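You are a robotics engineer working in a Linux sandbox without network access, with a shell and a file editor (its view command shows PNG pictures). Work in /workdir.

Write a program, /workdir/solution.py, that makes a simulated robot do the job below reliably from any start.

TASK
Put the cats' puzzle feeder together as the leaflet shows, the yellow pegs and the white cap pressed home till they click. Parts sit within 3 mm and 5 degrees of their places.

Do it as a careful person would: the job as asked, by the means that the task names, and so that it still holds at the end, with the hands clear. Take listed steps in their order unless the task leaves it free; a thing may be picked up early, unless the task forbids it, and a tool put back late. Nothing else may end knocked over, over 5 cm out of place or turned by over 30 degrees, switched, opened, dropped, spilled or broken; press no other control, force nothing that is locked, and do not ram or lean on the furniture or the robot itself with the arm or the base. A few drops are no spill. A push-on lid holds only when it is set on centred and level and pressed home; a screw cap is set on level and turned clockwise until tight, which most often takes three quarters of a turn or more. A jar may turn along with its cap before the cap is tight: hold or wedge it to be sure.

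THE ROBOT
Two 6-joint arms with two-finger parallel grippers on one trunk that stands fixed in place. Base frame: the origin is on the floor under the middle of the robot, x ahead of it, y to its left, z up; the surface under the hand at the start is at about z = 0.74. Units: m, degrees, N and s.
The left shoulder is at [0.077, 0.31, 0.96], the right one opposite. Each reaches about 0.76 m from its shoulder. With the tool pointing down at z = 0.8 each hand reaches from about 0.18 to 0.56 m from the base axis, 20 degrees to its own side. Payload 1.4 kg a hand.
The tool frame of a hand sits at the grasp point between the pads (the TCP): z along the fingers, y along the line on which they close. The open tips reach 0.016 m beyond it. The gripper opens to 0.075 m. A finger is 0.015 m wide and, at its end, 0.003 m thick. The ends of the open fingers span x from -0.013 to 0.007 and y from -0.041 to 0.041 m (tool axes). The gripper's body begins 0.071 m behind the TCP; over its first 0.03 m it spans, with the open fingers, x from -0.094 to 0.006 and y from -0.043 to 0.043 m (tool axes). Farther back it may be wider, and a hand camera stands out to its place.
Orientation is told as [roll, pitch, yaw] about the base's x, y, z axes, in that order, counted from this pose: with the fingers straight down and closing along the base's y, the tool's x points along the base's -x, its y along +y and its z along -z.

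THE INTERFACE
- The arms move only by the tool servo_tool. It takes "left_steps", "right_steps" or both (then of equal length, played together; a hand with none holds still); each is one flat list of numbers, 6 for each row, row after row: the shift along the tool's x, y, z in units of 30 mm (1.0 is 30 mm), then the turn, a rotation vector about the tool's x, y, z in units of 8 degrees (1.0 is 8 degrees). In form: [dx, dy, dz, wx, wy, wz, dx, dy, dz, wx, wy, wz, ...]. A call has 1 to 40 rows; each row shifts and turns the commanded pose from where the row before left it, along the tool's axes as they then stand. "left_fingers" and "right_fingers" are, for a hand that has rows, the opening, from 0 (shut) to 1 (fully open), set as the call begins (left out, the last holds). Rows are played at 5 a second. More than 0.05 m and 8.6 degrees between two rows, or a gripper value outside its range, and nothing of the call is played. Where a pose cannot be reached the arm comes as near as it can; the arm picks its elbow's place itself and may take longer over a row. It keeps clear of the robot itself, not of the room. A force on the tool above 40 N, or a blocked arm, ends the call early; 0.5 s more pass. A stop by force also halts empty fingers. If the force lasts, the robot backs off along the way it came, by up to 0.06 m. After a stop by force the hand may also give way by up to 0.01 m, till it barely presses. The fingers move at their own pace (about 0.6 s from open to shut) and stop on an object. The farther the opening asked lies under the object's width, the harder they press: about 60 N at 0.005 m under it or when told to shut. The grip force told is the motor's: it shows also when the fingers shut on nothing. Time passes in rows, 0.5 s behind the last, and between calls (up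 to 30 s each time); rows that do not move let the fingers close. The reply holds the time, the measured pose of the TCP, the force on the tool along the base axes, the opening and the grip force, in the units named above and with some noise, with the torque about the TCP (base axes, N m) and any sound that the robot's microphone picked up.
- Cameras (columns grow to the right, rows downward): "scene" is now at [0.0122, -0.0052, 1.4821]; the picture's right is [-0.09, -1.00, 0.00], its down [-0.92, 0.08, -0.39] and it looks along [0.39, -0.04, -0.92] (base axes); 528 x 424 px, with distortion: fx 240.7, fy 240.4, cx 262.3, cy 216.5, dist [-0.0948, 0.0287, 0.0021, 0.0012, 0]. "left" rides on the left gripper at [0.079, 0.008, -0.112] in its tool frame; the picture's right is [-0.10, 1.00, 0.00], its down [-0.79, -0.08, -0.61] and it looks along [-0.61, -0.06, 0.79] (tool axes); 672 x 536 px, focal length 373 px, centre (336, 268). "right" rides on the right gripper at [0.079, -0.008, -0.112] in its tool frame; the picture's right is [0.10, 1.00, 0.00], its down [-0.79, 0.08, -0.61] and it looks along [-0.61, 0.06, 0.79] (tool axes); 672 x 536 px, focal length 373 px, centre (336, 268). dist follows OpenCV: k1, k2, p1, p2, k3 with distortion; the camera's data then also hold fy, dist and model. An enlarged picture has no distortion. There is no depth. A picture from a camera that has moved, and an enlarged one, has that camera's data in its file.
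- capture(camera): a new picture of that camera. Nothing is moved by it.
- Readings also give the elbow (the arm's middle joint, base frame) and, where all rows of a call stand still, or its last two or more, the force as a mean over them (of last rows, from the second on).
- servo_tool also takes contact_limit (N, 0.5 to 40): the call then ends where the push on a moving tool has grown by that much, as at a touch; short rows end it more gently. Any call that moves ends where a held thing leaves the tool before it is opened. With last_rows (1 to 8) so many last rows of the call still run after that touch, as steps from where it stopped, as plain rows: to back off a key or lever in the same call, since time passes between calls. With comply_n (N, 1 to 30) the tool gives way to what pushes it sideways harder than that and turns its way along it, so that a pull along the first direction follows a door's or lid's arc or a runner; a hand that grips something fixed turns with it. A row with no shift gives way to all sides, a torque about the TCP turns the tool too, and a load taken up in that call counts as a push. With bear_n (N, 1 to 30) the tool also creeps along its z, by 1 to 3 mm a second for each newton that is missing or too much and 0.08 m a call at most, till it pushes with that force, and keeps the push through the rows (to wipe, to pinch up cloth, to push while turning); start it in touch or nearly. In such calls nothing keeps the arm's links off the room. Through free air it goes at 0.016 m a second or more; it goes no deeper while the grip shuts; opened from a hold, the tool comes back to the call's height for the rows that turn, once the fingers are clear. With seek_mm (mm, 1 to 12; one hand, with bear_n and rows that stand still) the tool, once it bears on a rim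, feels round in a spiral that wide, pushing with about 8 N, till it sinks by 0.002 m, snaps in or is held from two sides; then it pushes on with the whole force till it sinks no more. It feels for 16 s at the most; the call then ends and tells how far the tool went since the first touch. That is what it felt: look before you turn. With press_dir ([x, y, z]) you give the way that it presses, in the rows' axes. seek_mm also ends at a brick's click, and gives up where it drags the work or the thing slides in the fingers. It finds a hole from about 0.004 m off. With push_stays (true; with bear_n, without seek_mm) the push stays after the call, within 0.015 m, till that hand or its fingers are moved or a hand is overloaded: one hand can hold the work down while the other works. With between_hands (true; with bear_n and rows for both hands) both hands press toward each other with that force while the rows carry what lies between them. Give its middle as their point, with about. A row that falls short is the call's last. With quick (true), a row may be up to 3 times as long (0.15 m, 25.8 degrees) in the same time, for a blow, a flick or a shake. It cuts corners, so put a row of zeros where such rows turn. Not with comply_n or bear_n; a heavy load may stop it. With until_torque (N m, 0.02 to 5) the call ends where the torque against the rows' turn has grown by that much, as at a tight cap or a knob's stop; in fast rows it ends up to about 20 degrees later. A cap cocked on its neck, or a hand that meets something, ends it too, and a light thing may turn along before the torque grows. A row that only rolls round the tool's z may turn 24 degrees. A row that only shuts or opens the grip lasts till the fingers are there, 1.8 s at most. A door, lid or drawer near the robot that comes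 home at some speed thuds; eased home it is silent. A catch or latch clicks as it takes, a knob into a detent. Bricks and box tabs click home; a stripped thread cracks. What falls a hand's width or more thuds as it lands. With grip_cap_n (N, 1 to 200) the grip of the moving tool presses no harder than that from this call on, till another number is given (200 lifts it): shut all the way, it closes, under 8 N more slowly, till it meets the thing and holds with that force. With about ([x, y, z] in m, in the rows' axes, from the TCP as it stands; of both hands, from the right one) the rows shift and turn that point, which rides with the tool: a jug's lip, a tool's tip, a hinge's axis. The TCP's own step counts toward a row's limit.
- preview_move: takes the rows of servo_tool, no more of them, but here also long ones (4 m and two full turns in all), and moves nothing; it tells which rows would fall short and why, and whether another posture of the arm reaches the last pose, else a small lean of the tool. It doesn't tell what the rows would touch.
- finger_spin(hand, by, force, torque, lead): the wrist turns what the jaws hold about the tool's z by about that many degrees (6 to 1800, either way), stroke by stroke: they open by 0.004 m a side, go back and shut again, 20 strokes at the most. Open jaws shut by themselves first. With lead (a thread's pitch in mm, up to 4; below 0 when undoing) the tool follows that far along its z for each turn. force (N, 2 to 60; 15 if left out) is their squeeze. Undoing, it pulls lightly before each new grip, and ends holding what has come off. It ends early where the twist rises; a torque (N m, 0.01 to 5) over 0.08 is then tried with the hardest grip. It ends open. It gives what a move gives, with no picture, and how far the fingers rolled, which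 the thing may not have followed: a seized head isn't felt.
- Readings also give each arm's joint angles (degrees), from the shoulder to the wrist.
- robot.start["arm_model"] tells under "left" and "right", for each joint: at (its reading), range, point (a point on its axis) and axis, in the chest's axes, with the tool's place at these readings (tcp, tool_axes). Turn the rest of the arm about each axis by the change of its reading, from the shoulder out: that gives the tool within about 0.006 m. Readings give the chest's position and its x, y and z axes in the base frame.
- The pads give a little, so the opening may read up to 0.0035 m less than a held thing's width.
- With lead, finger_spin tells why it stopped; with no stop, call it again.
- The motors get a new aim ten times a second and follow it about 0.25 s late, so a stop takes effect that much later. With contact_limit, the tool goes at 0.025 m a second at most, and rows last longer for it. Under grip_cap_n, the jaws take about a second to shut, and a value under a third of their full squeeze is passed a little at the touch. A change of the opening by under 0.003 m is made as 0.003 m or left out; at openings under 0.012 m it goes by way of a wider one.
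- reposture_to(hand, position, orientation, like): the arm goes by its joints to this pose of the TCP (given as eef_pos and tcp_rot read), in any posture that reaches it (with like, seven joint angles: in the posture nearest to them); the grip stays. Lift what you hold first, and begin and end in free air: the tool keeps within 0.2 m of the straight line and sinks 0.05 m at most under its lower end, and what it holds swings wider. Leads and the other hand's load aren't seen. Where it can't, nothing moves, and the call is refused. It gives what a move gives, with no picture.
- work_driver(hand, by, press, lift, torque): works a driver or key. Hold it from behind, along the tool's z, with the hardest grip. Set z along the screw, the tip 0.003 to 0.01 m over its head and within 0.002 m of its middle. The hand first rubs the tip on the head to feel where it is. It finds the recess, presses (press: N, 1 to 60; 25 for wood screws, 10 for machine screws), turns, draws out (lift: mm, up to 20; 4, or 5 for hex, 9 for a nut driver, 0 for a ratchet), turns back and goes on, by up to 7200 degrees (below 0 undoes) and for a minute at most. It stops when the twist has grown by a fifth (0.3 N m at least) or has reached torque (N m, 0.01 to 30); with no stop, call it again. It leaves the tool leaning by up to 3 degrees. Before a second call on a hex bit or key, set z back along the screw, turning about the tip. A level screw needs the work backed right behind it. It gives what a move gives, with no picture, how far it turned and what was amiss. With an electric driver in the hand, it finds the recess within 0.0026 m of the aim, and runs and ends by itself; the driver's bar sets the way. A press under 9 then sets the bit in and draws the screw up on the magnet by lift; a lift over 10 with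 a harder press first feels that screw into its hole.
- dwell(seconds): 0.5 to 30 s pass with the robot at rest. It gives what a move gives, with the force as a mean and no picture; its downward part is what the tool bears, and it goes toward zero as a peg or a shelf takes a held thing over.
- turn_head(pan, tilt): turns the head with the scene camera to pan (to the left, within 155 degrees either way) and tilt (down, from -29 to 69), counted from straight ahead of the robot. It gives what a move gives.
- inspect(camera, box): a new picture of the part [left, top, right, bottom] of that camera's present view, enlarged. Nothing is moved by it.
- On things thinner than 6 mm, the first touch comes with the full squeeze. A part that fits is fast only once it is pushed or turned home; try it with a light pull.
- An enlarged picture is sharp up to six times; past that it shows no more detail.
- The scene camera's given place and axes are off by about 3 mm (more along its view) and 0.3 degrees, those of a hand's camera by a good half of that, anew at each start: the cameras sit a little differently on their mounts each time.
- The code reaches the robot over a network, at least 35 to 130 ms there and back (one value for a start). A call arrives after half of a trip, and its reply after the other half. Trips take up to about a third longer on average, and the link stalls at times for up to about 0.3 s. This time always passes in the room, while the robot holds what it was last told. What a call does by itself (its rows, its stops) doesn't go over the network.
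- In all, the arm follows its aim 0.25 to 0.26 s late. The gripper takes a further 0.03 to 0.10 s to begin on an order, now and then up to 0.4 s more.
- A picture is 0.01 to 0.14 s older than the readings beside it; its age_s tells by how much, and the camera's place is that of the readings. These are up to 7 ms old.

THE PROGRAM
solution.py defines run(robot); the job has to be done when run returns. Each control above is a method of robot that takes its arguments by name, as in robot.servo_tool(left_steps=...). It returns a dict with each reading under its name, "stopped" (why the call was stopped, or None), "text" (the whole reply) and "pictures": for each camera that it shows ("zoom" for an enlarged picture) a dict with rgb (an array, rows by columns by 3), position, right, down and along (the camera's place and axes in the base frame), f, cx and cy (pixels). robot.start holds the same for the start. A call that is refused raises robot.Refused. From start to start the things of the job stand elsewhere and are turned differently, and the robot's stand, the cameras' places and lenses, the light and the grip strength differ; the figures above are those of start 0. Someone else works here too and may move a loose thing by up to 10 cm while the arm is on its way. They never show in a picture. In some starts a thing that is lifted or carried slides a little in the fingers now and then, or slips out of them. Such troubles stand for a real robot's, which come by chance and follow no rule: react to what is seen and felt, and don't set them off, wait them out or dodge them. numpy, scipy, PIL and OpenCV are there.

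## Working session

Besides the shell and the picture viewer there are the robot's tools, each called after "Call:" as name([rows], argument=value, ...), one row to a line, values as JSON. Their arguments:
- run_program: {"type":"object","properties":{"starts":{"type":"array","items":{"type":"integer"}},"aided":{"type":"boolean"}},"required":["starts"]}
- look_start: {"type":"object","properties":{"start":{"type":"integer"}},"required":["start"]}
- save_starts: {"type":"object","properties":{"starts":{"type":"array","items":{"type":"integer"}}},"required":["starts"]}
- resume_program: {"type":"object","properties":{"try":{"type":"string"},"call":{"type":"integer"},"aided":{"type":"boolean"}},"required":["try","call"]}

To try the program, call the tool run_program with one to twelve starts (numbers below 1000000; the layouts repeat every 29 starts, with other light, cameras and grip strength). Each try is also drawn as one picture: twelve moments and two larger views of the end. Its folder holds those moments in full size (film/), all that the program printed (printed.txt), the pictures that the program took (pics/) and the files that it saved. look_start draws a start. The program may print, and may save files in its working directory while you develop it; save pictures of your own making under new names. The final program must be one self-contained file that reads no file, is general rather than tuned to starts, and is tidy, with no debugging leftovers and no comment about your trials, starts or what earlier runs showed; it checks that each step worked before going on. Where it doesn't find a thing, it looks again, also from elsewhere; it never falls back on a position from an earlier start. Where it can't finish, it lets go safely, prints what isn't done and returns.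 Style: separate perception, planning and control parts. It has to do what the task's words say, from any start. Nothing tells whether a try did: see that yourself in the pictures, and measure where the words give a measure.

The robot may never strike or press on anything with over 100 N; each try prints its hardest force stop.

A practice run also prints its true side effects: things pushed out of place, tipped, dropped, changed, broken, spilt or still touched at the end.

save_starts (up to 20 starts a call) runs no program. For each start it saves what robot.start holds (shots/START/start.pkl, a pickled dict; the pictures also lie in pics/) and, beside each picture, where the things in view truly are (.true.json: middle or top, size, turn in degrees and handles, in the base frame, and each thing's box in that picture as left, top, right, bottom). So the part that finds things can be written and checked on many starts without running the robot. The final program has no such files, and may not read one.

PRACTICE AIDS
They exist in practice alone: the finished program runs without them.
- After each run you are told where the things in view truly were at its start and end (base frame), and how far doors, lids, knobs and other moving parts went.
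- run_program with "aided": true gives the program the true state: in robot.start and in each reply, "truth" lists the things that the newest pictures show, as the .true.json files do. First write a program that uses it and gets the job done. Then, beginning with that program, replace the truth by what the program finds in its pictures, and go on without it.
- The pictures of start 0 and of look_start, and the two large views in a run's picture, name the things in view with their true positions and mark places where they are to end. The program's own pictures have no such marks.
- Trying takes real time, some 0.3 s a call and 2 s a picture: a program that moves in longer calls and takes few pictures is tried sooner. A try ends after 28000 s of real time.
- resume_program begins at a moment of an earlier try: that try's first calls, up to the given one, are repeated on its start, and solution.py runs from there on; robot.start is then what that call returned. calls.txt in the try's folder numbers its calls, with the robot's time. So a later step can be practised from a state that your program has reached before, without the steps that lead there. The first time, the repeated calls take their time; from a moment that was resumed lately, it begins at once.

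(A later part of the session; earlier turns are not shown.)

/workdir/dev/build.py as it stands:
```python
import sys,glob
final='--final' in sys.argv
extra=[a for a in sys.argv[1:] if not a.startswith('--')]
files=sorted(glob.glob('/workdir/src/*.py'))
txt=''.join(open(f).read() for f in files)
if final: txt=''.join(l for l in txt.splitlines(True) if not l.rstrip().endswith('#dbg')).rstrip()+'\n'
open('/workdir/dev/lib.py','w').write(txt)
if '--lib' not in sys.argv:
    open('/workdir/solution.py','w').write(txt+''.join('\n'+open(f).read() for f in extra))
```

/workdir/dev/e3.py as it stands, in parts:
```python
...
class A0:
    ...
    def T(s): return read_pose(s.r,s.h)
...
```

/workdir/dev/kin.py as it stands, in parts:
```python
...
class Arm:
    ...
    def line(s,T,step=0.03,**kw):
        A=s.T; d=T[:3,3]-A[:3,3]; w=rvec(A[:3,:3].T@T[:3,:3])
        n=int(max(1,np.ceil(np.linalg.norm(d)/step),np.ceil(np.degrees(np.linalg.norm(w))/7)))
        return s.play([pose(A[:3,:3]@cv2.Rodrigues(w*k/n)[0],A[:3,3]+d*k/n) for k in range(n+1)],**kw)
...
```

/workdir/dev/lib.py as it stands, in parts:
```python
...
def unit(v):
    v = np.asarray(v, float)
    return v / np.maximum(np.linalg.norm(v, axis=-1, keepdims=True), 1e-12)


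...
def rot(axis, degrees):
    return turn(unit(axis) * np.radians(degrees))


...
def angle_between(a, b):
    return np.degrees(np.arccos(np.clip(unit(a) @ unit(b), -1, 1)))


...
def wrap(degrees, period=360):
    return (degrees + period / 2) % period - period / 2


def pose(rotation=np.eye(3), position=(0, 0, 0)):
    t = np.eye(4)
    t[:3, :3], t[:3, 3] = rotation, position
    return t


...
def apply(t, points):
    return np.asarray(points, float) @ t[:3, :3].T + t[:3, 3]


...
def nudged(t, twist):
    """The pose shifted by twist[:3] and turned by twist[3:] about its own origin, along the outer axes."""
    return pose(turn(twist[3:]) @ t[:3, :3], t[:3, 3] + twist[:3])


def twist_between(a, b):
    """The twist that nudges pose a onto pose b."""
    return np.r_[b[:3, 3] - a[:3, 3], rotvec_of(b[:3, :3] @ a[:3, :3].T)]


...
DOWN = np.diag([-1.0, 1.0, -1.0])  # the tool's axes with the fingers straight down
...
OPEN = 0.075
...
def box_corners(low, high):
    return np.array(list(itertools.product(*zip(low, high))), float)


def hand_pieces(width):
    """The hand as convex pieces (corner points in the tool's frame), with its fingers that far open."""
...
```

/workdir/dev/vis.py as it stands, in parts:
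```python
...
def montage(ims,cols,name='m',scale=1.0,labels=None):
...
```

View /workdir/v/m.png

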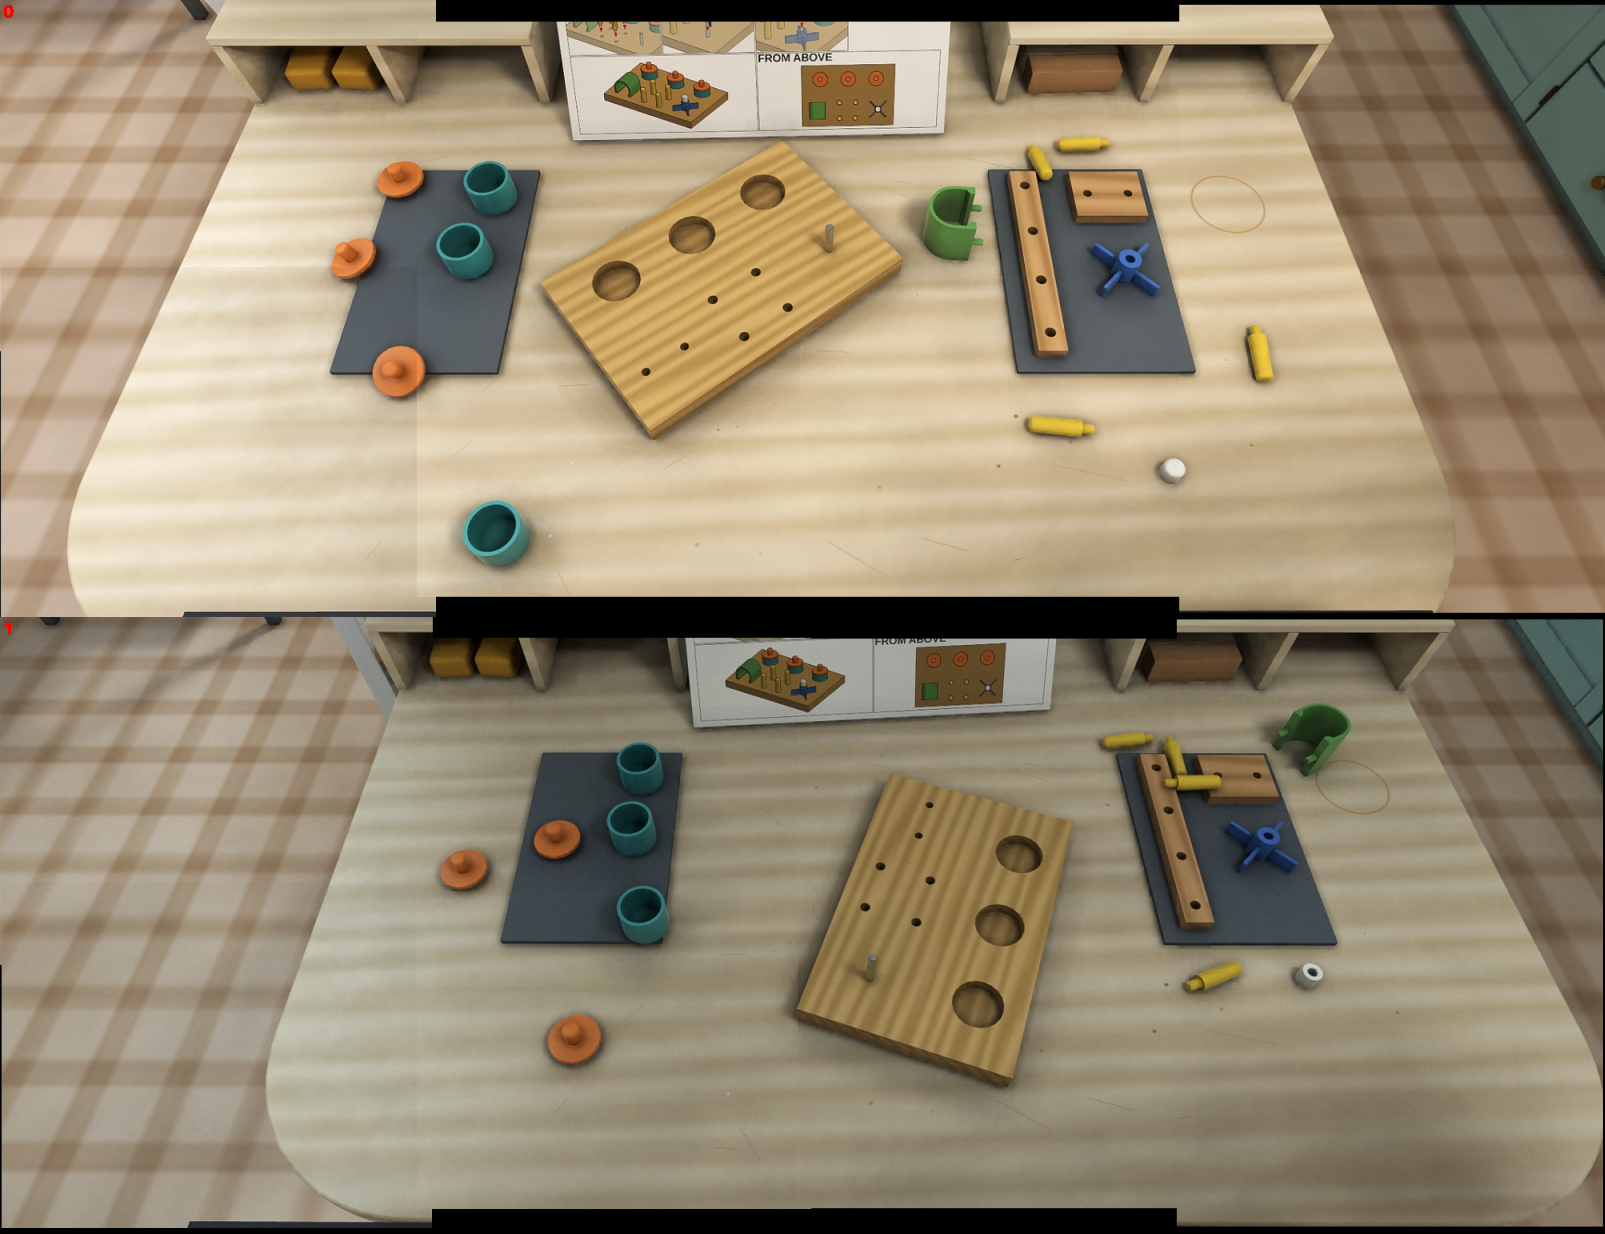

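```bash
cd /workdir/dev && python3 - <<'EOF'
from lib import *; from vis import *
ims=[];lab=[]
def crop(l,w=110):
    p=l['pic']; d=np.array(l['t']['centre'])-p['position']; z=d@p['along']
    u=np.array([p['cx']+p['f']*(d@p['right'])/z,p['cy']+p['f']*(d@p['down'])/z])
    return cv2.getRectSubPix(p['rgb'],(2*w,2*w),(float(u[0]),float(u[1])))
for s in (1,2,4,13):
    L,tr=pickle.load(open(f'../runs/006_start{s}/log.pkl','rb'))
    for l in L:
        if l['tag']=='paw tunnel' or (l['tag']=='cup lid' and l['t']['tilt']>5) or (s<3 and l['tag'] in('paddle spinner','axle cap')): ims.append(crop(l,90)); lab.append(s)
montage(ims,6,scale=1.5,labels=lab)
EOF
```

```text
(no output)
```

View /workdir/v/m.png

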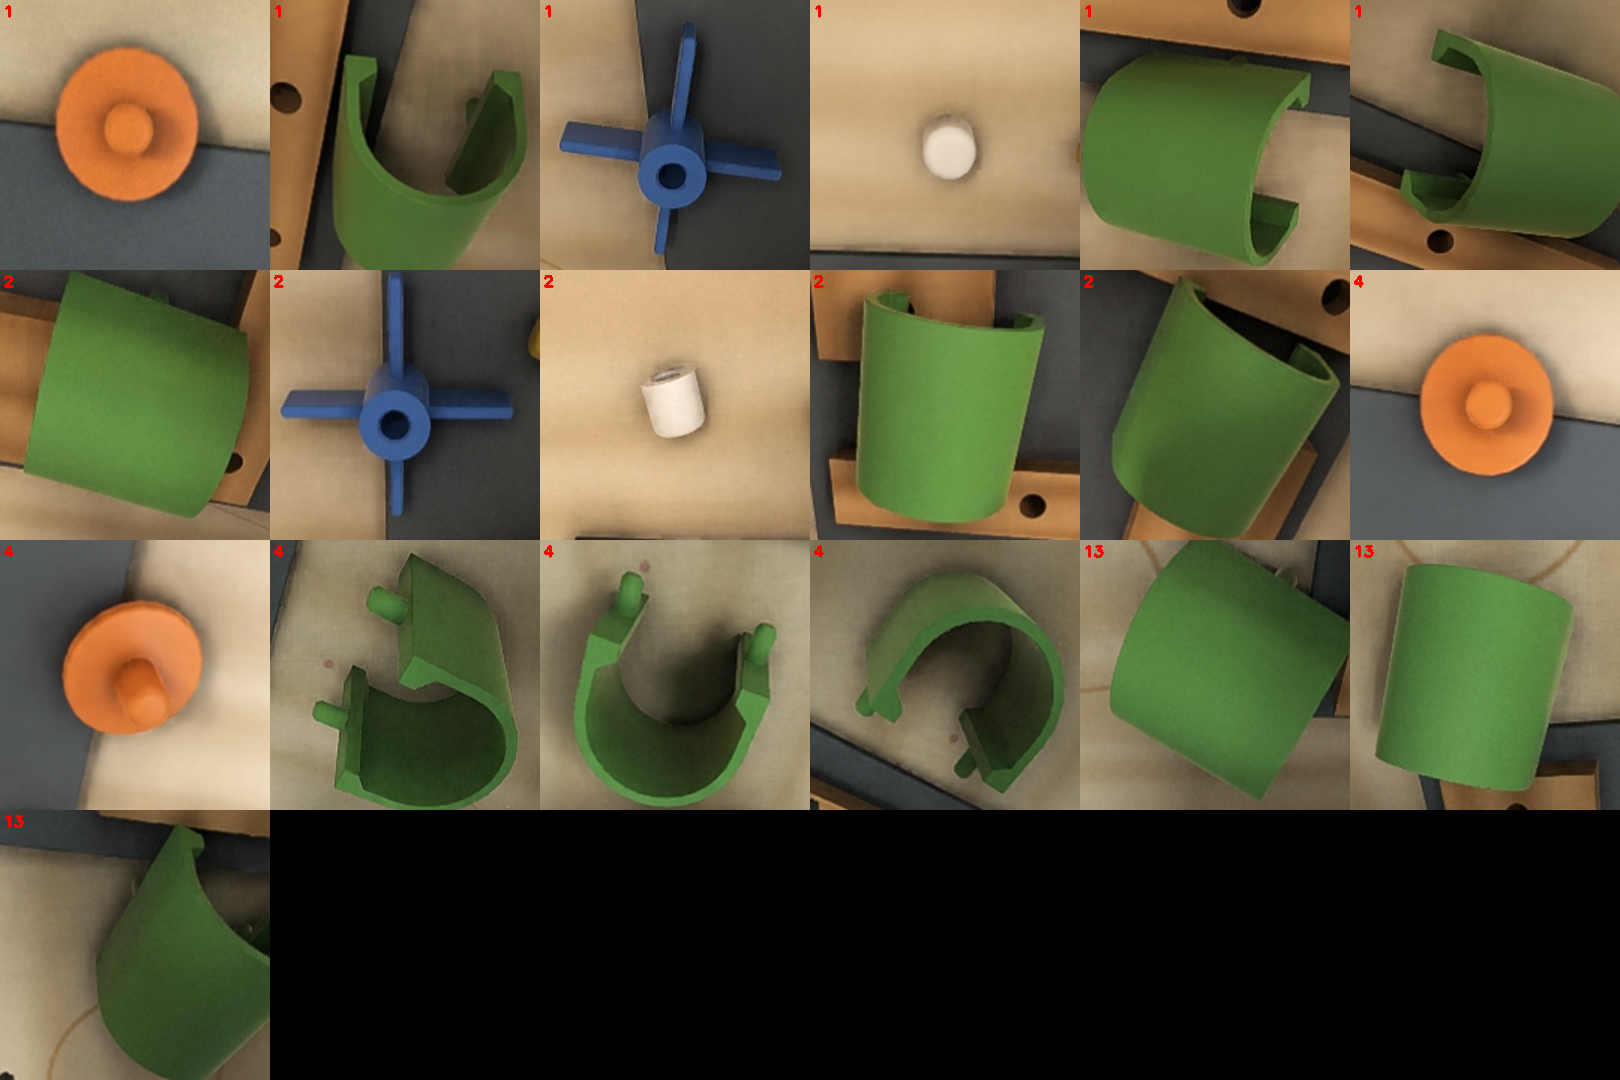

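```bash
cd /workdir/dev && python3 - <<'EOF'
from lib import *; from vis import *
import matplotlib; matplotlib.use('Agg')
EOF
python3 - <<'EOF'
import sys; sys.path.insert(0,'/workdir/dev')
from lib import *; from vis import *
# density of hue/saturation per start for scene tiles and hand pictures
ims=[];lab=[]
for s in (1,2,3,4,7,10,13):
    L,tr=pickle.load(open(f'/workdir/runs/006_start{s}/log.pkl','rb'))
    for grp in ('tile','left','right'):
        P=[l['pic']['rgb'] if grp=='tile' else l['pic']['rgb'][:260] for l in L if (l['tag']=='tile' and grp=='tile') or (l['tag'] not in('tile','wide') and l['h']==grp)]
        px=np.vstack([cv2.GaussianBlur(p,(3,3),0).reshape(-1,3) for p in P]).astype('f4'); px=px[px.max(1)>35]
        hsv=cv2.cvtColor(px[None]/255,cv2.COLOR_RGB2HSV)[0]
        x=hsv[:,1]*np.cos(np.radians(hsv[:,0])); y=hsv[:,1]*np.sin(np.radians(hsv[:,0]))
        H=np.histogram2d(-y,x,bins=230,range=[[-1,1],[-1,1]])[0]
        im=cv2.applyColorMap(np.clip(np.log1p(H)*28,0,255).astype('u1'),cv2.COLORMAP_INFERNO)[...,::-1].copy()
        cv2.circle(im,(115,115),57,(0,90,0),1); cv2.circle(im,(115,115),1,(0,255,0),1)
        for a in (30,45,60): cv2.line(im,(115,115),(int(115+115*np.cos(np.radians(a))),int(115-115*np.sin(np.radians(a)))),(0,90,0),1)
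        ims.append(im); lab.append(f'{s}{grp[0]}')
o=np.arange(21).reshape(7,3).T.ravel()
montage([ims[i] for i in o],7,labels=[lab[i] for i in o])
EOF
```

```text
Traceback (most recent call last):
  File "<stdin>", line 2, in <module>
ModuleNotFoundError: No module named 'matplotlib'
```

View /workdir/v/m.png

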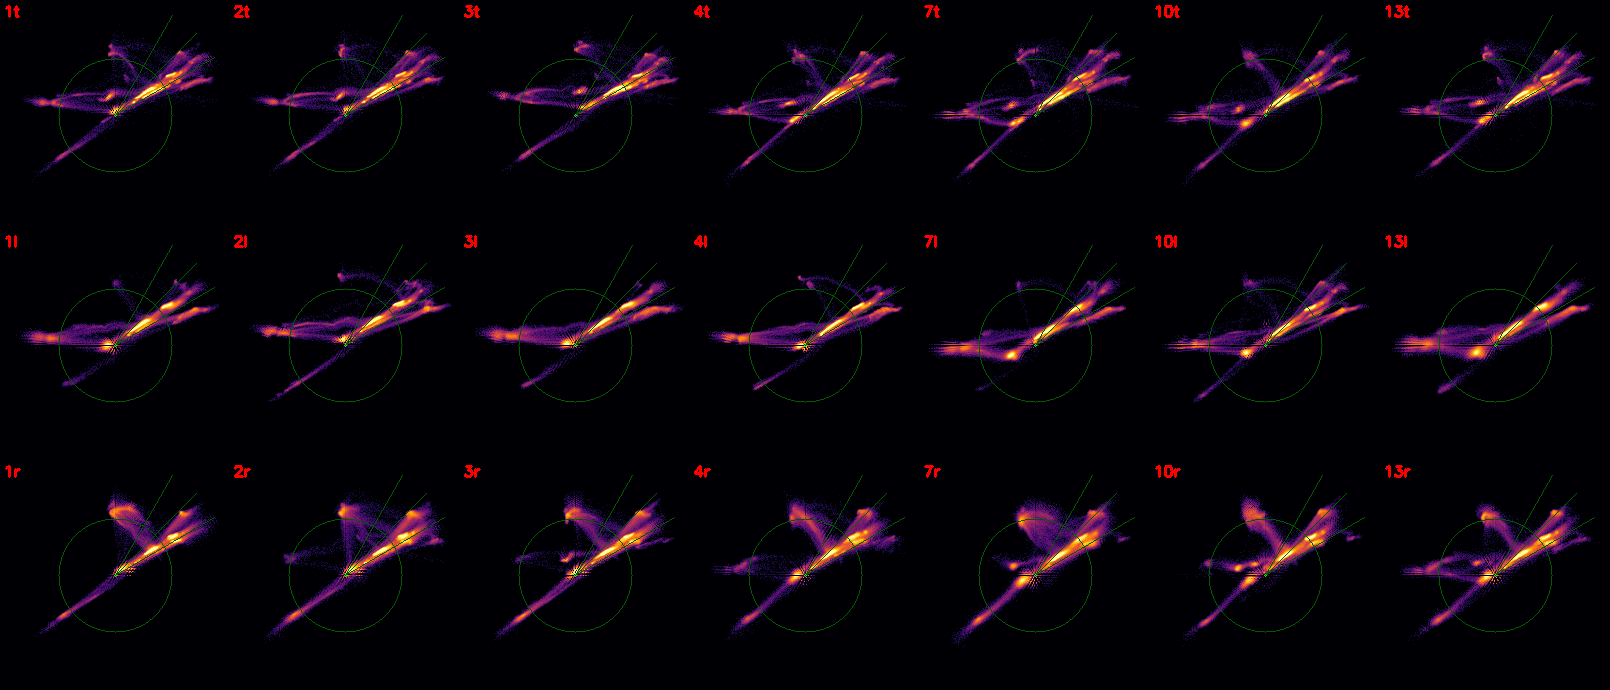

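```bash
cd /workdir && cat > src/c_things.py <<'EOF'
# ======================================================================================================================
# Models: the feeder's parts
# ======================================================================================================================

def ring(radius, z, count=32, middle=(0, 0)):
    a = (np.arange(count) + 0.5) * 2 * np.pi / count
    return np.c_[middle[0] + radius * np.cos(a), middle[1] + radius * np.sin(a), np.full(count, z)]


def lathe(*profile, middle=(0, 0), count=32):
    """A convex round piece from (radius, height) pairs in millimetres."""
    return np.vstack([ring(r / 1000, z / 1000, count, middle) for r, z in profile])


def prism(corners, half_length):
    """A convex piece from (x, z) corners in millimetres, drawn out along y."""
    return np.array([(x, y, z) for x, z in corners for y in (-half_length, half_length)]) / 1000


def block(low, high):
    return box_corners(low, high) / 1000


def tunnel_pieces():
    arc = np.radians(np.linspace(0, 180, 13))
    wall = [[(r * np.cos(a), 2.5 + r * np.sin(a)) for r in (23.5, 26.5)] for a in arc]
    pieces = [prism(a + b, 28) for a, b in zip(wall[:-1], wall[1:])]
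    for s in (1, -1):
        pieces.append(prism([(s * x, z) for x in (23.5, 26.5) for z in (-17, 2.5)], 28))
        pieces.append(prism([(s * x, z) for x, z in ((16.5, -17), (26.5, -17), (16.5, -12), (23.5, -6))], 28))
    return pieces + [lathe((2.4, -29), (3.8, -27), (3.8, -17), middle=(s * 0.0215, 0), count=16) for s in (1, -1)]


@dataclass(eq=False)
class Kind:
    """A sort of part. Its frame lies in the middle of its bounding box, with z up as it sits on the feeder."""
    name: str
    pieces: list  # convex pieces
    colour: tuple  # hue, hue tolerance, least saturation
    bores: tuple = ()  # openings: radius, height, and whether they face up (1) or down (-1)
    period: float = 0  # the turn about z after which it looks the same; 0 for round parts

    def __post_init__(self):
        self.points = np.vstack(self.pieces)
        self.radius = np.linalg.norm(self.points, axis=1).max()
        self.bottom = self.points[:, 2].min()


CUP = Kind("cup", [lathe((21.5, -18), (23, -16.5), (23, 18))], (180, 22, 0.42), ((0.020, 0.018, 1),))
LID = Kind("lid", [lathe((18, -14.5), (19.5, -9.5)), lathe((24, -9.5), (24, -6.5), (23, -5.5)),
                   lathe((7.5, -6), (7.5, 12), (5, 14.5))], (23, 7, 0.62))
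TUNNEL = Kind("tunnel", tunnel_pieces(), (102, 28, 0.35), period=180)
PEG = Kind("peg", [lathe((3.2, -29), (5, -26), (5, -17)), lathe((8, -17), (7, 26), (5, 29))], (50, 7, 0.66))
SPINNER = Kind("spinner", [lathe((10, -14.5), (10, 14.5)), block((-38, -2, -12.5), (38, 2, 7.5)),
                           block((-2, -38, -12.5), (2, 38, 7.5))], (219, 20, 0.45),
               ((0.0043, 0.0145, 1), (0.0043, -0.0145, -1)), period=90)
CAP = Kind("cap", [lathe((9, -9), (8.2, 7), (6.8, 9))], None, ((0.004, -0.009, -1),))
KINDS = (CUP, LID, TUNNEL, PEG, SPINNER, CAP)

# The board's frame lies under its middle, with x along the row of wells.
BOARD_HALF, BOARD_TOP = np.array([0.15, 0.10]), 0.022
WELLS = [(-0.09, 0.055), (0.0, 0.055), (0.09, 0.055)]
PEG_HOLES = [(-0.028, -0.022), (0.024, -0.022), (-0.028, -0.074), (0.024, -0.074)]
TUNNEL_HOLES = [(-0.1215, -0.048), (-0.0785, -0.048)]
AXLE = (0.098, -0.048)
WELL_RADIUS, PEG_HOLE_RADIUS, TUNNEL_HOLE_RADIUS = 0.0237, 0.0052, 0.0044
AXLE_PIECE = lathe((4, 22), (4, 65), (3, 66), middle=AXLE, count=16)
BOARD_PIECE = box_corners((*-BOARD_HALF, 0), (*BOARD_HALF, BOARD_TOP))


@dataclass(eq=False)
class Part:
    """A part where it was seen."""
    kind: Kind
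    pose: np.ndarray
    score: float = 1.0

    @property
    def position(self):
        return self.pose[:3, 3]

    @property
    def tilt(self):
        return angle_between(self.pose[:3, 2], Z)

    def pieces(self):
        return [apply(self.pose, piece) for piece in self.kind.pieces]


EOF
cat > src/d_vision.py <<'EOF'
# ======================================================================================================================
# Perception: pictures, colours and edges
# ======================================================================================================================

TABLE_COLOUR = np.array([1.0, 0.915, 0.735])  # the table's wood under neutral light


class View:
    """A picture without distortion, with its camera's pose and its colours freed of the light's cast."""

    def __init__(self, rgb, camera, f, centre, gains=(1, 1, 1)):
        self.rgb = cv2.GaussianBlur(rgb.astype(np.float32) * np.float32(gains) / 255, (0, 0), 0.6)
        self.camera, self.f, self.centre = camera, f, np.asarray(centre, float)
        self.size = np.array(rgb.shape[1::-1])

    @classmethod
    def of(cls, picture, camera, gains=(1, 1, 1)):
        return cls(picture["rgb"], camera, picture["f"], (picture["cx"], picture["cy"]), gains)

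    @property
    def eye(self):
        return self.camera[:3, 3]

    def local(self, points):
        return (np.asarray(points, float) - self.eye) @ self.camera[:3, :3]

    def project(self, points):
        q = self.local(points)
        return self.centre + self.f * q[..., :2] / np.maximum(q[..., 2:], 0.004)

    def scale(self, point):
        """Pixels per metre at a point."""
        return self.f / max(self.local(point)[2], 0.02)

    def on_level(self, pixels, z):
        """Where the rays through these pixels meet the level z."""
        xy = (np.asarray(pixels, float) - self.centre) / self.f
        rays = np.concatenate([xy, np.ones_like(xy[..., :1])], -1) @ self.camera[:3, :3].T
        return self.eye + rays * ((z - self.eye[2]) / rays[..., 2:])

    def inside(self, pixels, border=0):
        return np.all((pixels >= border) & (pixels <= self.size - 1 - border), -1)

    def colours(self, pixels):
        grid = np.float32(pixels).reshape(-1, pixels.shape[-2], 2)
        return cv2.remap(self.rgb, grid, None, cv2.INTER_LINEAR, borderMode=cv2.BORDER_REPLICATE).reshape(
            *pixels.shape[:-1], 3)

    def cover(self, pieces, grow=0):
        """The mask of the pixels that these convex pieces cover, grown by so many pixels."""
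        mask = np.zeros(self.size[::-1], np.uint8)
        for piece in pieces:
            if self.local(piece)[:, 2].max() > 0.02:
                hull = cv2.convexHull(np.int32(np.clip(self.project(piece), -2e4, 2e4) * 8))
                cv2.fillConvexPoly(mask, hull, 1, shift=3)
                if grow:
                    cv2.polylines(mask, [hull], True, 1, 2 * int(round(grow)) + 1, shift=3)
        return mask > 0

    def lookup(self, mask, pixels):
        """A mask's values at pixels; what lies outside the picture counts as set."""
        x, y = np.moveaxis(np.clip(np.rint(pixels).astype(int), 0, self.size - 1), -1, 0)
        return mask[y, x] | ~self.inside(pixels)


def camera_pose(picture):
    return pose(np.stack([picture["right"], picture["down"], picture["along"]], 1), picture["position"])


def white_balance(table_pixels):
    """The gains that give the table's wood its neutral colour."""
    pixels = table_pixels.reshape(-1, 3).astype(float) + 1
    bright = pixels[pixels.sum(1) >= np.percentile(pixels.sum(1), 30)]
    gains = TABLE_COLOUR / np.median(bright / bright[:, :1], 0)
    return gains / gains.mean()


def ramp(value, low, high):
    return np.clip((value - low) / (high - low), 0, 1)


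def hue_saturation(rgb):
    hsv = cv2.cvtColor(np.float32(rgb).reshape(-1, 1, 3), cv2.COLOR_RGB2HSV).reshape(rgb.shape)
    return hsv[..., 0], hsv[..., 1], hsv[..., 2]


def likeness(kind, rgb):
    """How much colours look like a kind of part, from 0 to 1."""
    hue, saturation, value = hue_saturation(rgb)
    if kind.colour is None:
        return ramp(saturation, 0.30, 0.14) * ramp(value, 0.22, 0.36)
    middle, tolerance, least = kind.colour
    return (ramp(np.abs(wrap(hue - middle)), tolerance + 2, tolerance - 2) * ramp(saturation, least - 0.08, least + 0.08)
            * ramp(value, 0.03, 0.07))


@dataclass
class Edges:
    """Points on a model's edges, their normals in a picture, and how far off the picture's edges were found."""
    view: View
    points: np.ndarray
    normals: np.ndarray
    offsets: np.ndarray
    weights: np.ndarray
    outer: np.ndarray  # which of them bound the thing against its background

    def jacobian(self, origin):
        """The change of the points' places along their normals for a twist about the origin."""
        x, y, z = self.view.local(self.points).T
        nx, ny = self.normals.T
        g = (self.view.f / z)[:, None] * np.c_[nx, ny, -(nx * x + ny * y) / z] @ self.view.camera[:3, :3].T
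        return np.c_[g, np.cross(self.points - origin, g)]

    def agreement(self, tolerance):
        """How many of the points have an edge close by."""
        return np.sum(self.weights * ramp(np.abs(self.offsets), 1.5 * tolerance, 0.5 * tolerance))


def silhouette(view, pieces, spacing):
    """Points on the outline of a union of convex pieces, with the outward normals in the picture."""
    points, normals, owners, fences = [], [], [], []
    for index, piece in enumerate(pieces):
        pixels = view.project(piece)
        order = cv2.convexHull(np.float32(pixels), returnPoints=False)[:, 0]
        corners, sides = pixels[order], pixels[np.roll(order, -1)] - pixels[order]
        lengths = np.maximum(np.linalg.norm(sides, axis=1), 1e-6)
        outward = np.c_[sides[:, 1], -sides[:, 0]] / lengths[:, None]
        fences.append((outward, np.sum(outward * corners, 1)))
        ends = np.cumsum(lengths)
        along = np.arange(spacing / 2, ends[-1], max(spacing, ends[-1] / 400))
        side = np.searchsorted(ends, along)
        share = (1 - (ends[side] - along) / lengths[side])[:, None]
        points.append(piece[order[side]] * (1 - share) + piece[np.roll(order, -1)[side]] * share)
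        normals.append(outward[side])
        owners.append(np.full(len(side), index))
    points, normals, owners = np.vstack(points), np.vstack(normals), np.concatenate(owners)
    probes = view.project(points) + 1.5 * normals
    free = np.ones(len(points), bool)
    for index, (outward, limit) in enumerate(fences):
        free &= (owners == index) | ((probes @ outward.T - limit).max(1) > 0)
    return points[free], normals[free]


def curve_normals(view, points, tangents, outward):
    """The normals in the picture of a curve's points, on the side that the outward directions point to."""
    pixels = view.project(points)
    along = unit(view.project(points + 1e-4 * tangents) - pixels)
    normals = np.c_[along[:, 1], -along[:, 0]]
    return normals * np.sign(np.sum(normals * (view.project(points + 1e-4 * outward) - pixels), 1))[:, None]


def circle(view, frame, middle, radius, spacing):
    """Points on a level circle of a frame, with the outward normals in the picture."""
    count = int(np.clip(2 * np.pi * radius * view.scale(apply(frame, middle)) / spacing, 12, 48))
    spokes = ring(1, 0, count) @ frame[:3, :3].T
    points = apply(frame, middle) + radius * spokes
    return points, curve_normals(view, points, np.cross(frame[:3, 2], spokes), spokes)


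STRIDE = 0.5  # pixels between the samples across an edge


def find_edges(view, points, normals, reach, hidden, strength, outer=False):
    """Searches along each normal for the best edge; strength rates the places on the colour profiles."""
    reach = max(reach, 1.5)
    pixels = view.project(points)
    clear = view.local(points)[:, 2] > 0.03
    for along in (-3, 0, 3):
        clear &= ~view.lookup(hidden, pixels + along * normals)
    points, normals, pixels = points[clear], normals[clear], pixels[clear]
    if not len(points):
        return Edges(view, points, normals, np.zeros(0), np.zeros(0), np.zeros(0, bool))
    steps = np.arange(-np.ceil(reach / STRIDE) - 7, np.ceil(reach / STRIDE) + 8) * STRIDE
    places = pixels[:, None] + steps[:, None] * normals[:, None]
    tangents = np.c_[-normals[:, 1], normals[:, 0]][:, None]
    profiles = sum(view.colours(places + side * tangents) for side in (-1, 0, 1)) / 3
    rating = strength(profiles) * ~view.lookup(hidden, places)
    best = 6 + np.argmax((rating * (1 - 0.4 * (steps / (reach + 1)) ** 2))[:, 6:-6], 1)
    rows = np.arange(len(best))
    for _ in range(2):
        best = np.clip(best + np.sign(rating[rows, best + 1] - rating[rows, best - 1]).astype(int)
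                       * (np.maximum(rating[rows, best + 1], rating[rows, best - 1]) > rating[rows, best]),
                       5, len(steps) - 6)
    before, peak, after = (rating[rows, best + k] for k in (-1, 0, 1))
    fine = np.clip((after - before) / np.maximum(2 * (2 * peak - before - after), 1e-9), -1, 1)
    weights = ramp(peak, 0.3, 1.0) * (peak >= np.maximum(before, after))
    return Edges(view, points, normals, steps[best] + fine * STRIDE, weights, np.full(len(points), outer))


def slope(profiles):
    return gaussian_filter1d(profiles, 1.2, axis=1, order=1) / STRIDE


def beside(values, pixels):
    """Profile values that many pixels farther out."""
    index = np.clip(np.arange(values.shape[1]) + int(round(pixels / STRIDE)), 0, values.shape[1] - 1)
    return values[:, index]


def contrast(profiles):
    return np.linalg.norm(slope(profiles), axis=2) / (profiles.mean((1, 2))[:, None] + 0.05)


def outline_strength(kind):
    """Rates edges that have the kind's colour within and another without."""
    def strength(profiles):
        like = likeness(kind, profiles)
        within = np.maximum(beside(like, -2), beside(like, -3))
        without = np.minimum(beside(like, 2), beside(like, 3))
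        if kind.colour is None:
            return contrast(profiles) / 0.05 * (0.3 + 0.7 * within) * (1 - 0.5 * without)
        return contrast(profiles) / 0.05 * within * (1 - 0.9 * without)
    return strength


def hollow_strength(profiles):
    """Rates edges that are darker within."""
    brightness = profiles.mean(2)
    return slope(brightness) / (brightness.mean(1, keepdims=True) + 0.02) / 0.05


def board_rim_strength(profiles):
    """Rates edges that have the board's top within, and its shaded side or something paler without."""
    hue, saturation, _ = hue_saturation(profiles)
    wood = beside(ramp(np.abs(hue - 39), 11, 7) * ramp(saturation, 0.36, 0.46), -2.5)
    return contrast(profiles) / 0.06 * wood * np.maximum(ramp(-slope(saturation), 0.005, 0.03),
                                                         ramp(-hollow_strength(profiles), 0.7, 1.5))


def part_edges(view, part, reach, hidden):
    """A part's outline and openings, measured in a picture; reach is in metres."""
    scale = view.scale(part.position)
    spacing = max(2.5, 0.0015 * scale)
    found = [find_edges(view, *silhouette(view, part.pieces(), spacing), reach * scale, hidden,
                        outline_strength(part.kind), outer=True)]
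    for radius, z, facing in part.kind.bores:
        if facing * part.pose[:3, 2] @ unit(view.eye - apply(part.pose, (0, 0, z))) > 0.3:
            found.append(find_edges(view, *circle(view, part.pose, (0, 0, z), radius, spacing),
                                    min(reach, 0.5 * radius) * scale, hidden, hollow_strength))
    return found


def refine(start, measure, spread, reaches, expected=None):
    """Fits a pose to edges.

    measure(pose, reach) gives a list of Edges; spread is the covariance of the twist by which the pose may differ
    from the expected one. Returns the pose, its covariance, and the last edges.
    """
    current, expected = start, start if expected is None else expected
    prior = np.zeros((7, 7))
    prior[:6, :6], prior[6, 6] = np.linalg.inv(spread), 1 / 0.35 ** 2  # the last unknown: outlines that seem too fat
    information = prior
    for reach in reaches:
        found = [e for e in measure(current, reach) if len(e.points)]
        if not found:
            break
        jacobian = np.vstack([np.c_[e.jacobian(current[:3, 3]), e.outer] for e in found])
        offsets = np.concatenate([e.offsets for e in found])
        weights = np.concatenate([e.weights for e in found])
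        width = np.concatenate([np.full(len(e.points), max(0.6, 0.35 * reach * e.view.scale(e.points.mean(0))))
                                for e in found])
        weights = weights / (0.7 * width) ** 2 / max(1.0, weights.sum() / 40)
        pull = prior @ np.r_[twist_between(current, expected), 0]
        step = np.zeros(7)
        for softness in (4, 2, 1, 1):
            robust = weights / (1 + ((offsets - jacobian @ step) / (softness * width)) ** 2) ** 2
            information = prior + jacobian.T @ (robust[:, None] * jacobian)
            step = np.linalg.solve(information, pull + jacobian.T @ (robust * offsets))
        current = nudged(current, step[:6])
    return current, np.linalg.inv(information)[:6, :6], measure(current, reaches[-1])


def spread_of(shift, angle):
    """A twist's covariance from its scatter along each axis, in metres and degrees."""
    return np.diag(np.r_[np.broadcast_to(shift, 3), np.radians(np.broadcast_to(angle, 3))] ** 2)


def agreement(edges, tolerance=0.0006):
    """How many model points have an edge close by, and how many were looked at."""
    seen = [e for e in edges if len(e.points)]
    return (sum(e.agreement(max(0.9, tolerance * e.view.scale(e.points.mean(0)))) for e in seen),
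            sum(len(e.points) for e in seen))


EOF
python3 dev/build.py --lib; cd dev; cat > t1.py <<'EOF'
from lib import *; from vis import *
NAMES={'treat cup':CUP,'cup lid':LID,'paw tunnel':TUNNEL,'puzzle peg':PEG,'paddle spinner':SPINNER,'axle cap':CAP}
def read_pose(r,h):
    a=r[h+'_tcp_rot']; return pose(rot(Z,a[2])@rot(Y,a[1])@rot(X,a[0])@DOWN,r[h+'_eef_pos'])
def load(s):
    L,tr=pickle.load(open(f'/workdir/runs/006_start{s}/log.pkl','rb'))
    G={l['h']:white_balance(l['pic']['rgb'][:200,150:520]) for l in L if l['tag']=='tips'}
    return L,tr,G
def draw(view,edges,c,w,sc=2):
    u=view.project(c); o=u-w
    im=cv2.resize(cv2.getRectSubPix(np.uint8(np.clip(view.rgb*255,0,255)),(2*w+1,2*w+1),(float(u[0]),float(u[1]))),None,fx=sc,fy=sc,interpolation=cv2.INTER_CUBIC)
    for e in edges:
        for p,n,d,wt in zip(view.project(e.points),e.normals,e.offsets,e.weights):
            q=((p-o+.5)*sc-.5); cv2.circle(im,(int(round(q[0])),int(round(q[1]))),1,(255,255,255) if wt>.5 and abs(d)<1 else (255,0,0),-1)
    return im
def starts(kind):
    if kind is PEG: return [np.eye(3)]+[rot(Z,a)@rot(Y,90) for a in range(0,360,20)]
    if kind is SPINNER: return [rot(Z,a) for a in range(0,90,15)]
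    if kind is TUNNEL: return [rot(Z,a)@rot(X,t) for a in range(0,360,20) for t in (15,90)]
    return [np.eye(3)]
if __name__=='__main__':
  out=[]; ims=[]
  for s in (1,2,3,4,7,10,13):
    L,tr,G=load(s)
    for l in L:
        if l['tag'] not in NAMES: continue
        kind=NAMES[l['tag']]; v=View.of(l['pic'],camera_pose(l['pic']),G[l['h']]); c=np.array(l['t']['centre'])
        hid=v.cover([apply(read_pose(l['r'],l['h']),p) for p in hand_pieces(OPEN)],8)
        best=None
        for R in starts(kind):
            P,cov,E=refine(pose(R,c),lambda P,r:part_edges(v,Part(kind,P),r,hid),spread_of(.008,12),(.012,.012,.008,.005,.003,.002,.001))
            a,n=agreement(E)
            if best is None or a/(n+20)>best[0]: best=(a/(n+20),P,E,a/max(n,1))
        out.append((s,l['h'],kind.name,l['pic'],G[l['h']],best[1],hid,best[3]))
        if s in(4,10): ims.append(cv2.resize(draw(v,best[2],best[1][:3,3],int(kind.radius*v.scale(c)*1.15)),(260,260),interpolation=cv2.INTER_AREA))
  for k in KINDS: print(k.name,np.round([o[-1] for o in out if o[2]==k.name],2))
  pickle.dump(out,open('fits.pkl','wb')); montage(ims[:24],6)
EOF
time python3 t1.py
```

```text
cup [0.67 0.83 0.89 0.68 0.89 0.69 0.64 0.91 0.92 0.71 0.89 0.92 0.86 0.66
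 0.9  0.59 0.94 0.93 0.63 0.87 0.92]
lid [1.   1.   0.95 1.   1.   0.86 0.95 0.99 0.9  1.   1.   0.89 0.96 0.98
 0.93 0.95 1.   1.   0.88 0.99 0.97]
tunnel [0.65 0.94 0.9  0.94 0.88 0.87 0.85 0.85 0.76 0.84 0.71 0.68 0.8  0.8
 0.84 0.78 0.8  0.66 0.87 0.79 0.42]
peg [0.9  0.73 0.95 0.91 0.94 0.95 0.92 0.97 0.94 0.74 0.98 0.96 0.91 0.52
 0.92 0.98 0.95 0.83 0.9  0.97 0.93 0.55 0.8  0.76 0.95 0.83 0.89 0.93]
spinner [0.63 0.58 0.57 0.41 0.39 0.33 0.4 ]
cap [0.98 0.55 0.93 0.97 0.91 1.   0.98]
real	0m54.401s
user	0m49.738s
sys	0m0.673s
```

View /workdir/v/m.png

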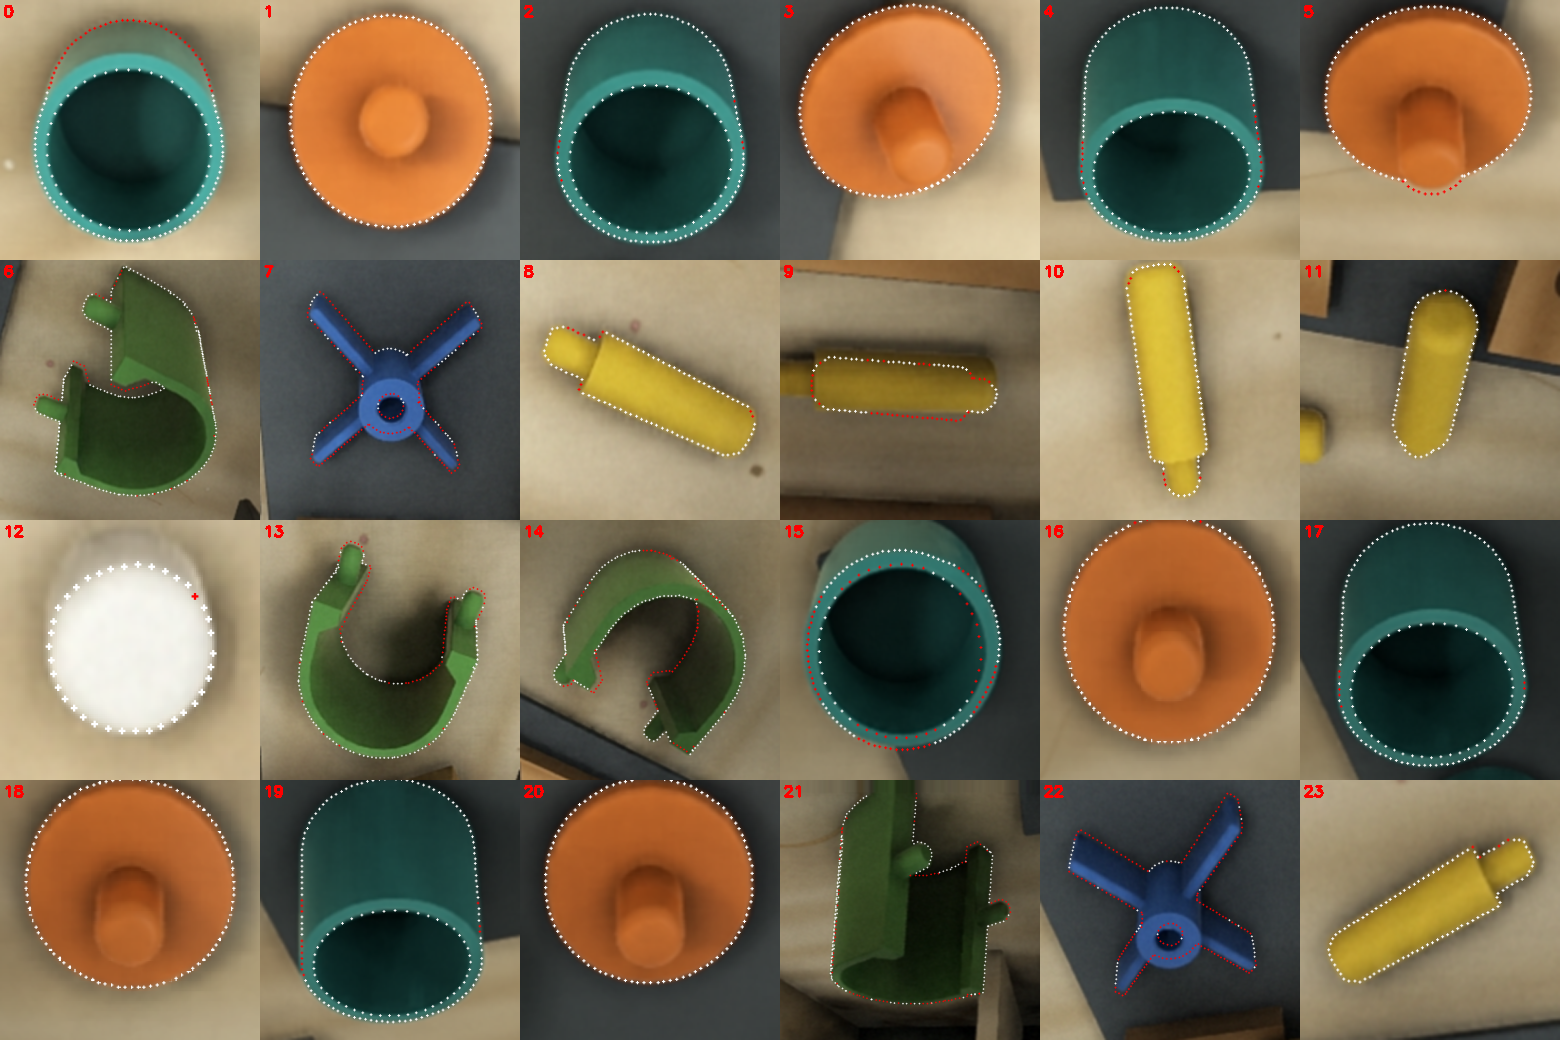

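```bash
cd /workdir/dev && cat > shapefit.py <<'EOF'
from t1 import *
from scipy.optimize import least_squares
from scipy.sparse import lil_matrix
def tun(p):
    R,zc,t,zb,fi,fh,fc,pr,ptip,pch=p
    arc=np.radians(np.linspace(0,180,13)); top=29-zc
    wall=[[((R-d)*np.cos(a),zc+(top-d)*np.sin(a)) for d in (t,0)] for a in arc]
    P=[prism(a+b,28) for a,b in zip(wall[:-1],wall[1:])]
    for s in (1,-1):
        P.append(prism([(s*x,z) for x in (R-t,R) for z in (zb,zc)],28))
        P.append(prism([(s*x,z) for x,z in ((fi,zb),(R,zb),(fi,zb+fh),(R-t,zb+fc))],28))
    return P+[lathe((ptip,-29),(pr,-29+pch),(pr,zb),middle=(s*.0215,0),count=16) for s in (1,-1)]
M={'cup':([21.5,1.5,23,20],lambda p:([lathe((p[0],-18),(p[2],-18+p[1]),(23,18))],((p[3]/1e3,.018,1),))),
 'lid':([-9.5,-6.5,23,-5.5,7.5,7.5,12,5],lambda p:([lathe((18,-14.5),(19.5,p[0])),lathe((24,p[0]),(24,p[1]),(p[2],p[3])),lathe((p[4],-6),(p[5],p[6]),(p[7],14.5))],())),
 'tunnel':([26.5,2.5,3,-17,16.5,5,11,3.8,2.4,2],lambda p:(tun(p),())),
 'peg':([3.2,-26,5,-17,7,26,5,8],lambda p:([lathe((p[0],-29),(p[2],p[1]),(p[2],p[3])),lathe((p[7],p[3]),(p[4],p[5]),(p[6],29))],())),
 'spinner':([9.5,1.8,-11,7.5,4,10],lambda p:([lathe((p[5],-14.5),(p[0],14.5)),block((-38,-p[1],p[2]),(38,p[1],p[3])),block((-p[1],-38,p[2]),(p[1],38,p[3]))],((p[4]/1e3,.0145,1),))),
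 'cap':([8.2,7,6.8],lambda p:([lathe((9,-9),(p[0],p[1]),(p[2],9))],((.004,-.009,-1),)))}
def sdist(view,pieces,px):
    out=np.full(len(px),1e9)
    for piece in pieces:
        u=view.project(piece); o=cv2.convexHull(np.float32(u),returnPoints=False)[:,0]
        c=u[o]; s=u[np.roll(o,-1)]-c; n=unit(np.c_[s[:,1],-s[:,0]])
        out=np.minimum(out,(px@n.T-(n*c).sum(1)).max(1))
    return out
def calibrate(name,data,rounds=3,p0=None):
    K0=[k for k in KINDS if k.name==name][0]; p=np.array(p0 or M[name][0],float); pinit=p.copy(); n=len(p)
    for rd in range(rounds):
        pc,b=M[name][1](p); K=Kind(name,pc,K0.colour,b,K0.period); obs=[]
        for d in data:
            v,hid=d['v'],d['hid']
            d['P'],_,_=refine(d['P'],lambda P,r:part_edges(v,Part(K,P),r,hid),spread_of(.006,8),(.003,.002,.0015))
            E=part_edges(v,Part(K,d['P']),.0018 if rd<2 else .001,hid); a,m=agreement(E); d['s']=a/max(m,1)
            obs.append([(v.project(e.points)+e.normals*e.offsets[:,None])[e.weights>.7] for e in E])
        def res(x):
            pc,b=M[name][1](x[:n]); r=[(x[:n]-pinit)*0.3]
            for i,(d,o) in enumerate(zip(data,obs)):
                P=nudged(d['P'],x[n+6*i:n+6*i+6]*1e-3); sc=1000/d['v'].scale(P[:3,3])*2.5
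                r.append(sdist(d['v'],[apply(P,q) for q in pc],o[0])*sc)
                if len(o)>1: r.append(sdist(d['v'],[apply(P,ring(b[0][0],b[0][1]))],o[1])*sc)
                r.append(x[n+6*i:n+6*i+6]*[.05,.05,.05,.005,.005,.005])
            return np.concatenate(r)
        cnt=[sum(len(e) for e in o[:2])+6 for o in obs]; S=lil_matrix((n+sum(cnt),n+6*len(data)),dtype=int); S[:,:n]=1; k=n
        for i,c in enumerate(cnt): S[k:k+c,n+6*i:n+6*i+6]=1; k+=c
        sol=least_squares(res,np.r_[p,np.zeros(6*len(data))],jac_sparsity=S,loss='cauchy',f_scale=.5,max_nfev=15,x_scale='jac',diff_step=None)
        p=sol.x[:n]
        for i,d in enumerate(data): d['P']=nudged(d['P'],sol.x[n+6*i:n+6*i+6]*1e-3)
    print(name,len(data),np.round(p,2).tolist(),'score',np.round(np.median([d['s'] for d in data]),2),'rms',np.round(np.median(abs(sol.fun)),2))
if __name__=='__main__':
    F=pickle.load(open('fits.pkl','rb'))
    for name,th in (('cup',.8),('lid',.8),('tunnel',.7),('peg',.85),('spinner',.3)):
        calibrate(name,[dict(v=View.of(f[3],camera_pose(f[3]),f[4]),hid=f[6],P=f[5]) for f in F if f[2]==name and f[7]>th],4)
EOF
time python3 shapefit.py
```

```text
cup 13 [21.87, 1.97, 23.53, 19.84] score 0.97 rms 0.19
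lid 21 [-9.48, -6.5, 23.09, -5.44, 7.5, 6.87, 11.33, 2.85] score 1.0 rms 0.13
tunnel 17 [26.48, 2.77, 3.41, -17.14, 17.69, 4.79, 8.72, 3.46, 1.11, 2.02] score 0.85 rms 0.21
peg 20 [3.37, -27.02, 4.49, -16.72, 7.21, 26.83, 5.16, 8.02] score 0.99 rms 0.13
spinner 7 [12.1, 1.67, -11.73, 5.49, 4.67, 10.29] score 0.83 rms 0.26
real	0m38.419s
user	0m35.940s
sys	0m0.293s
```

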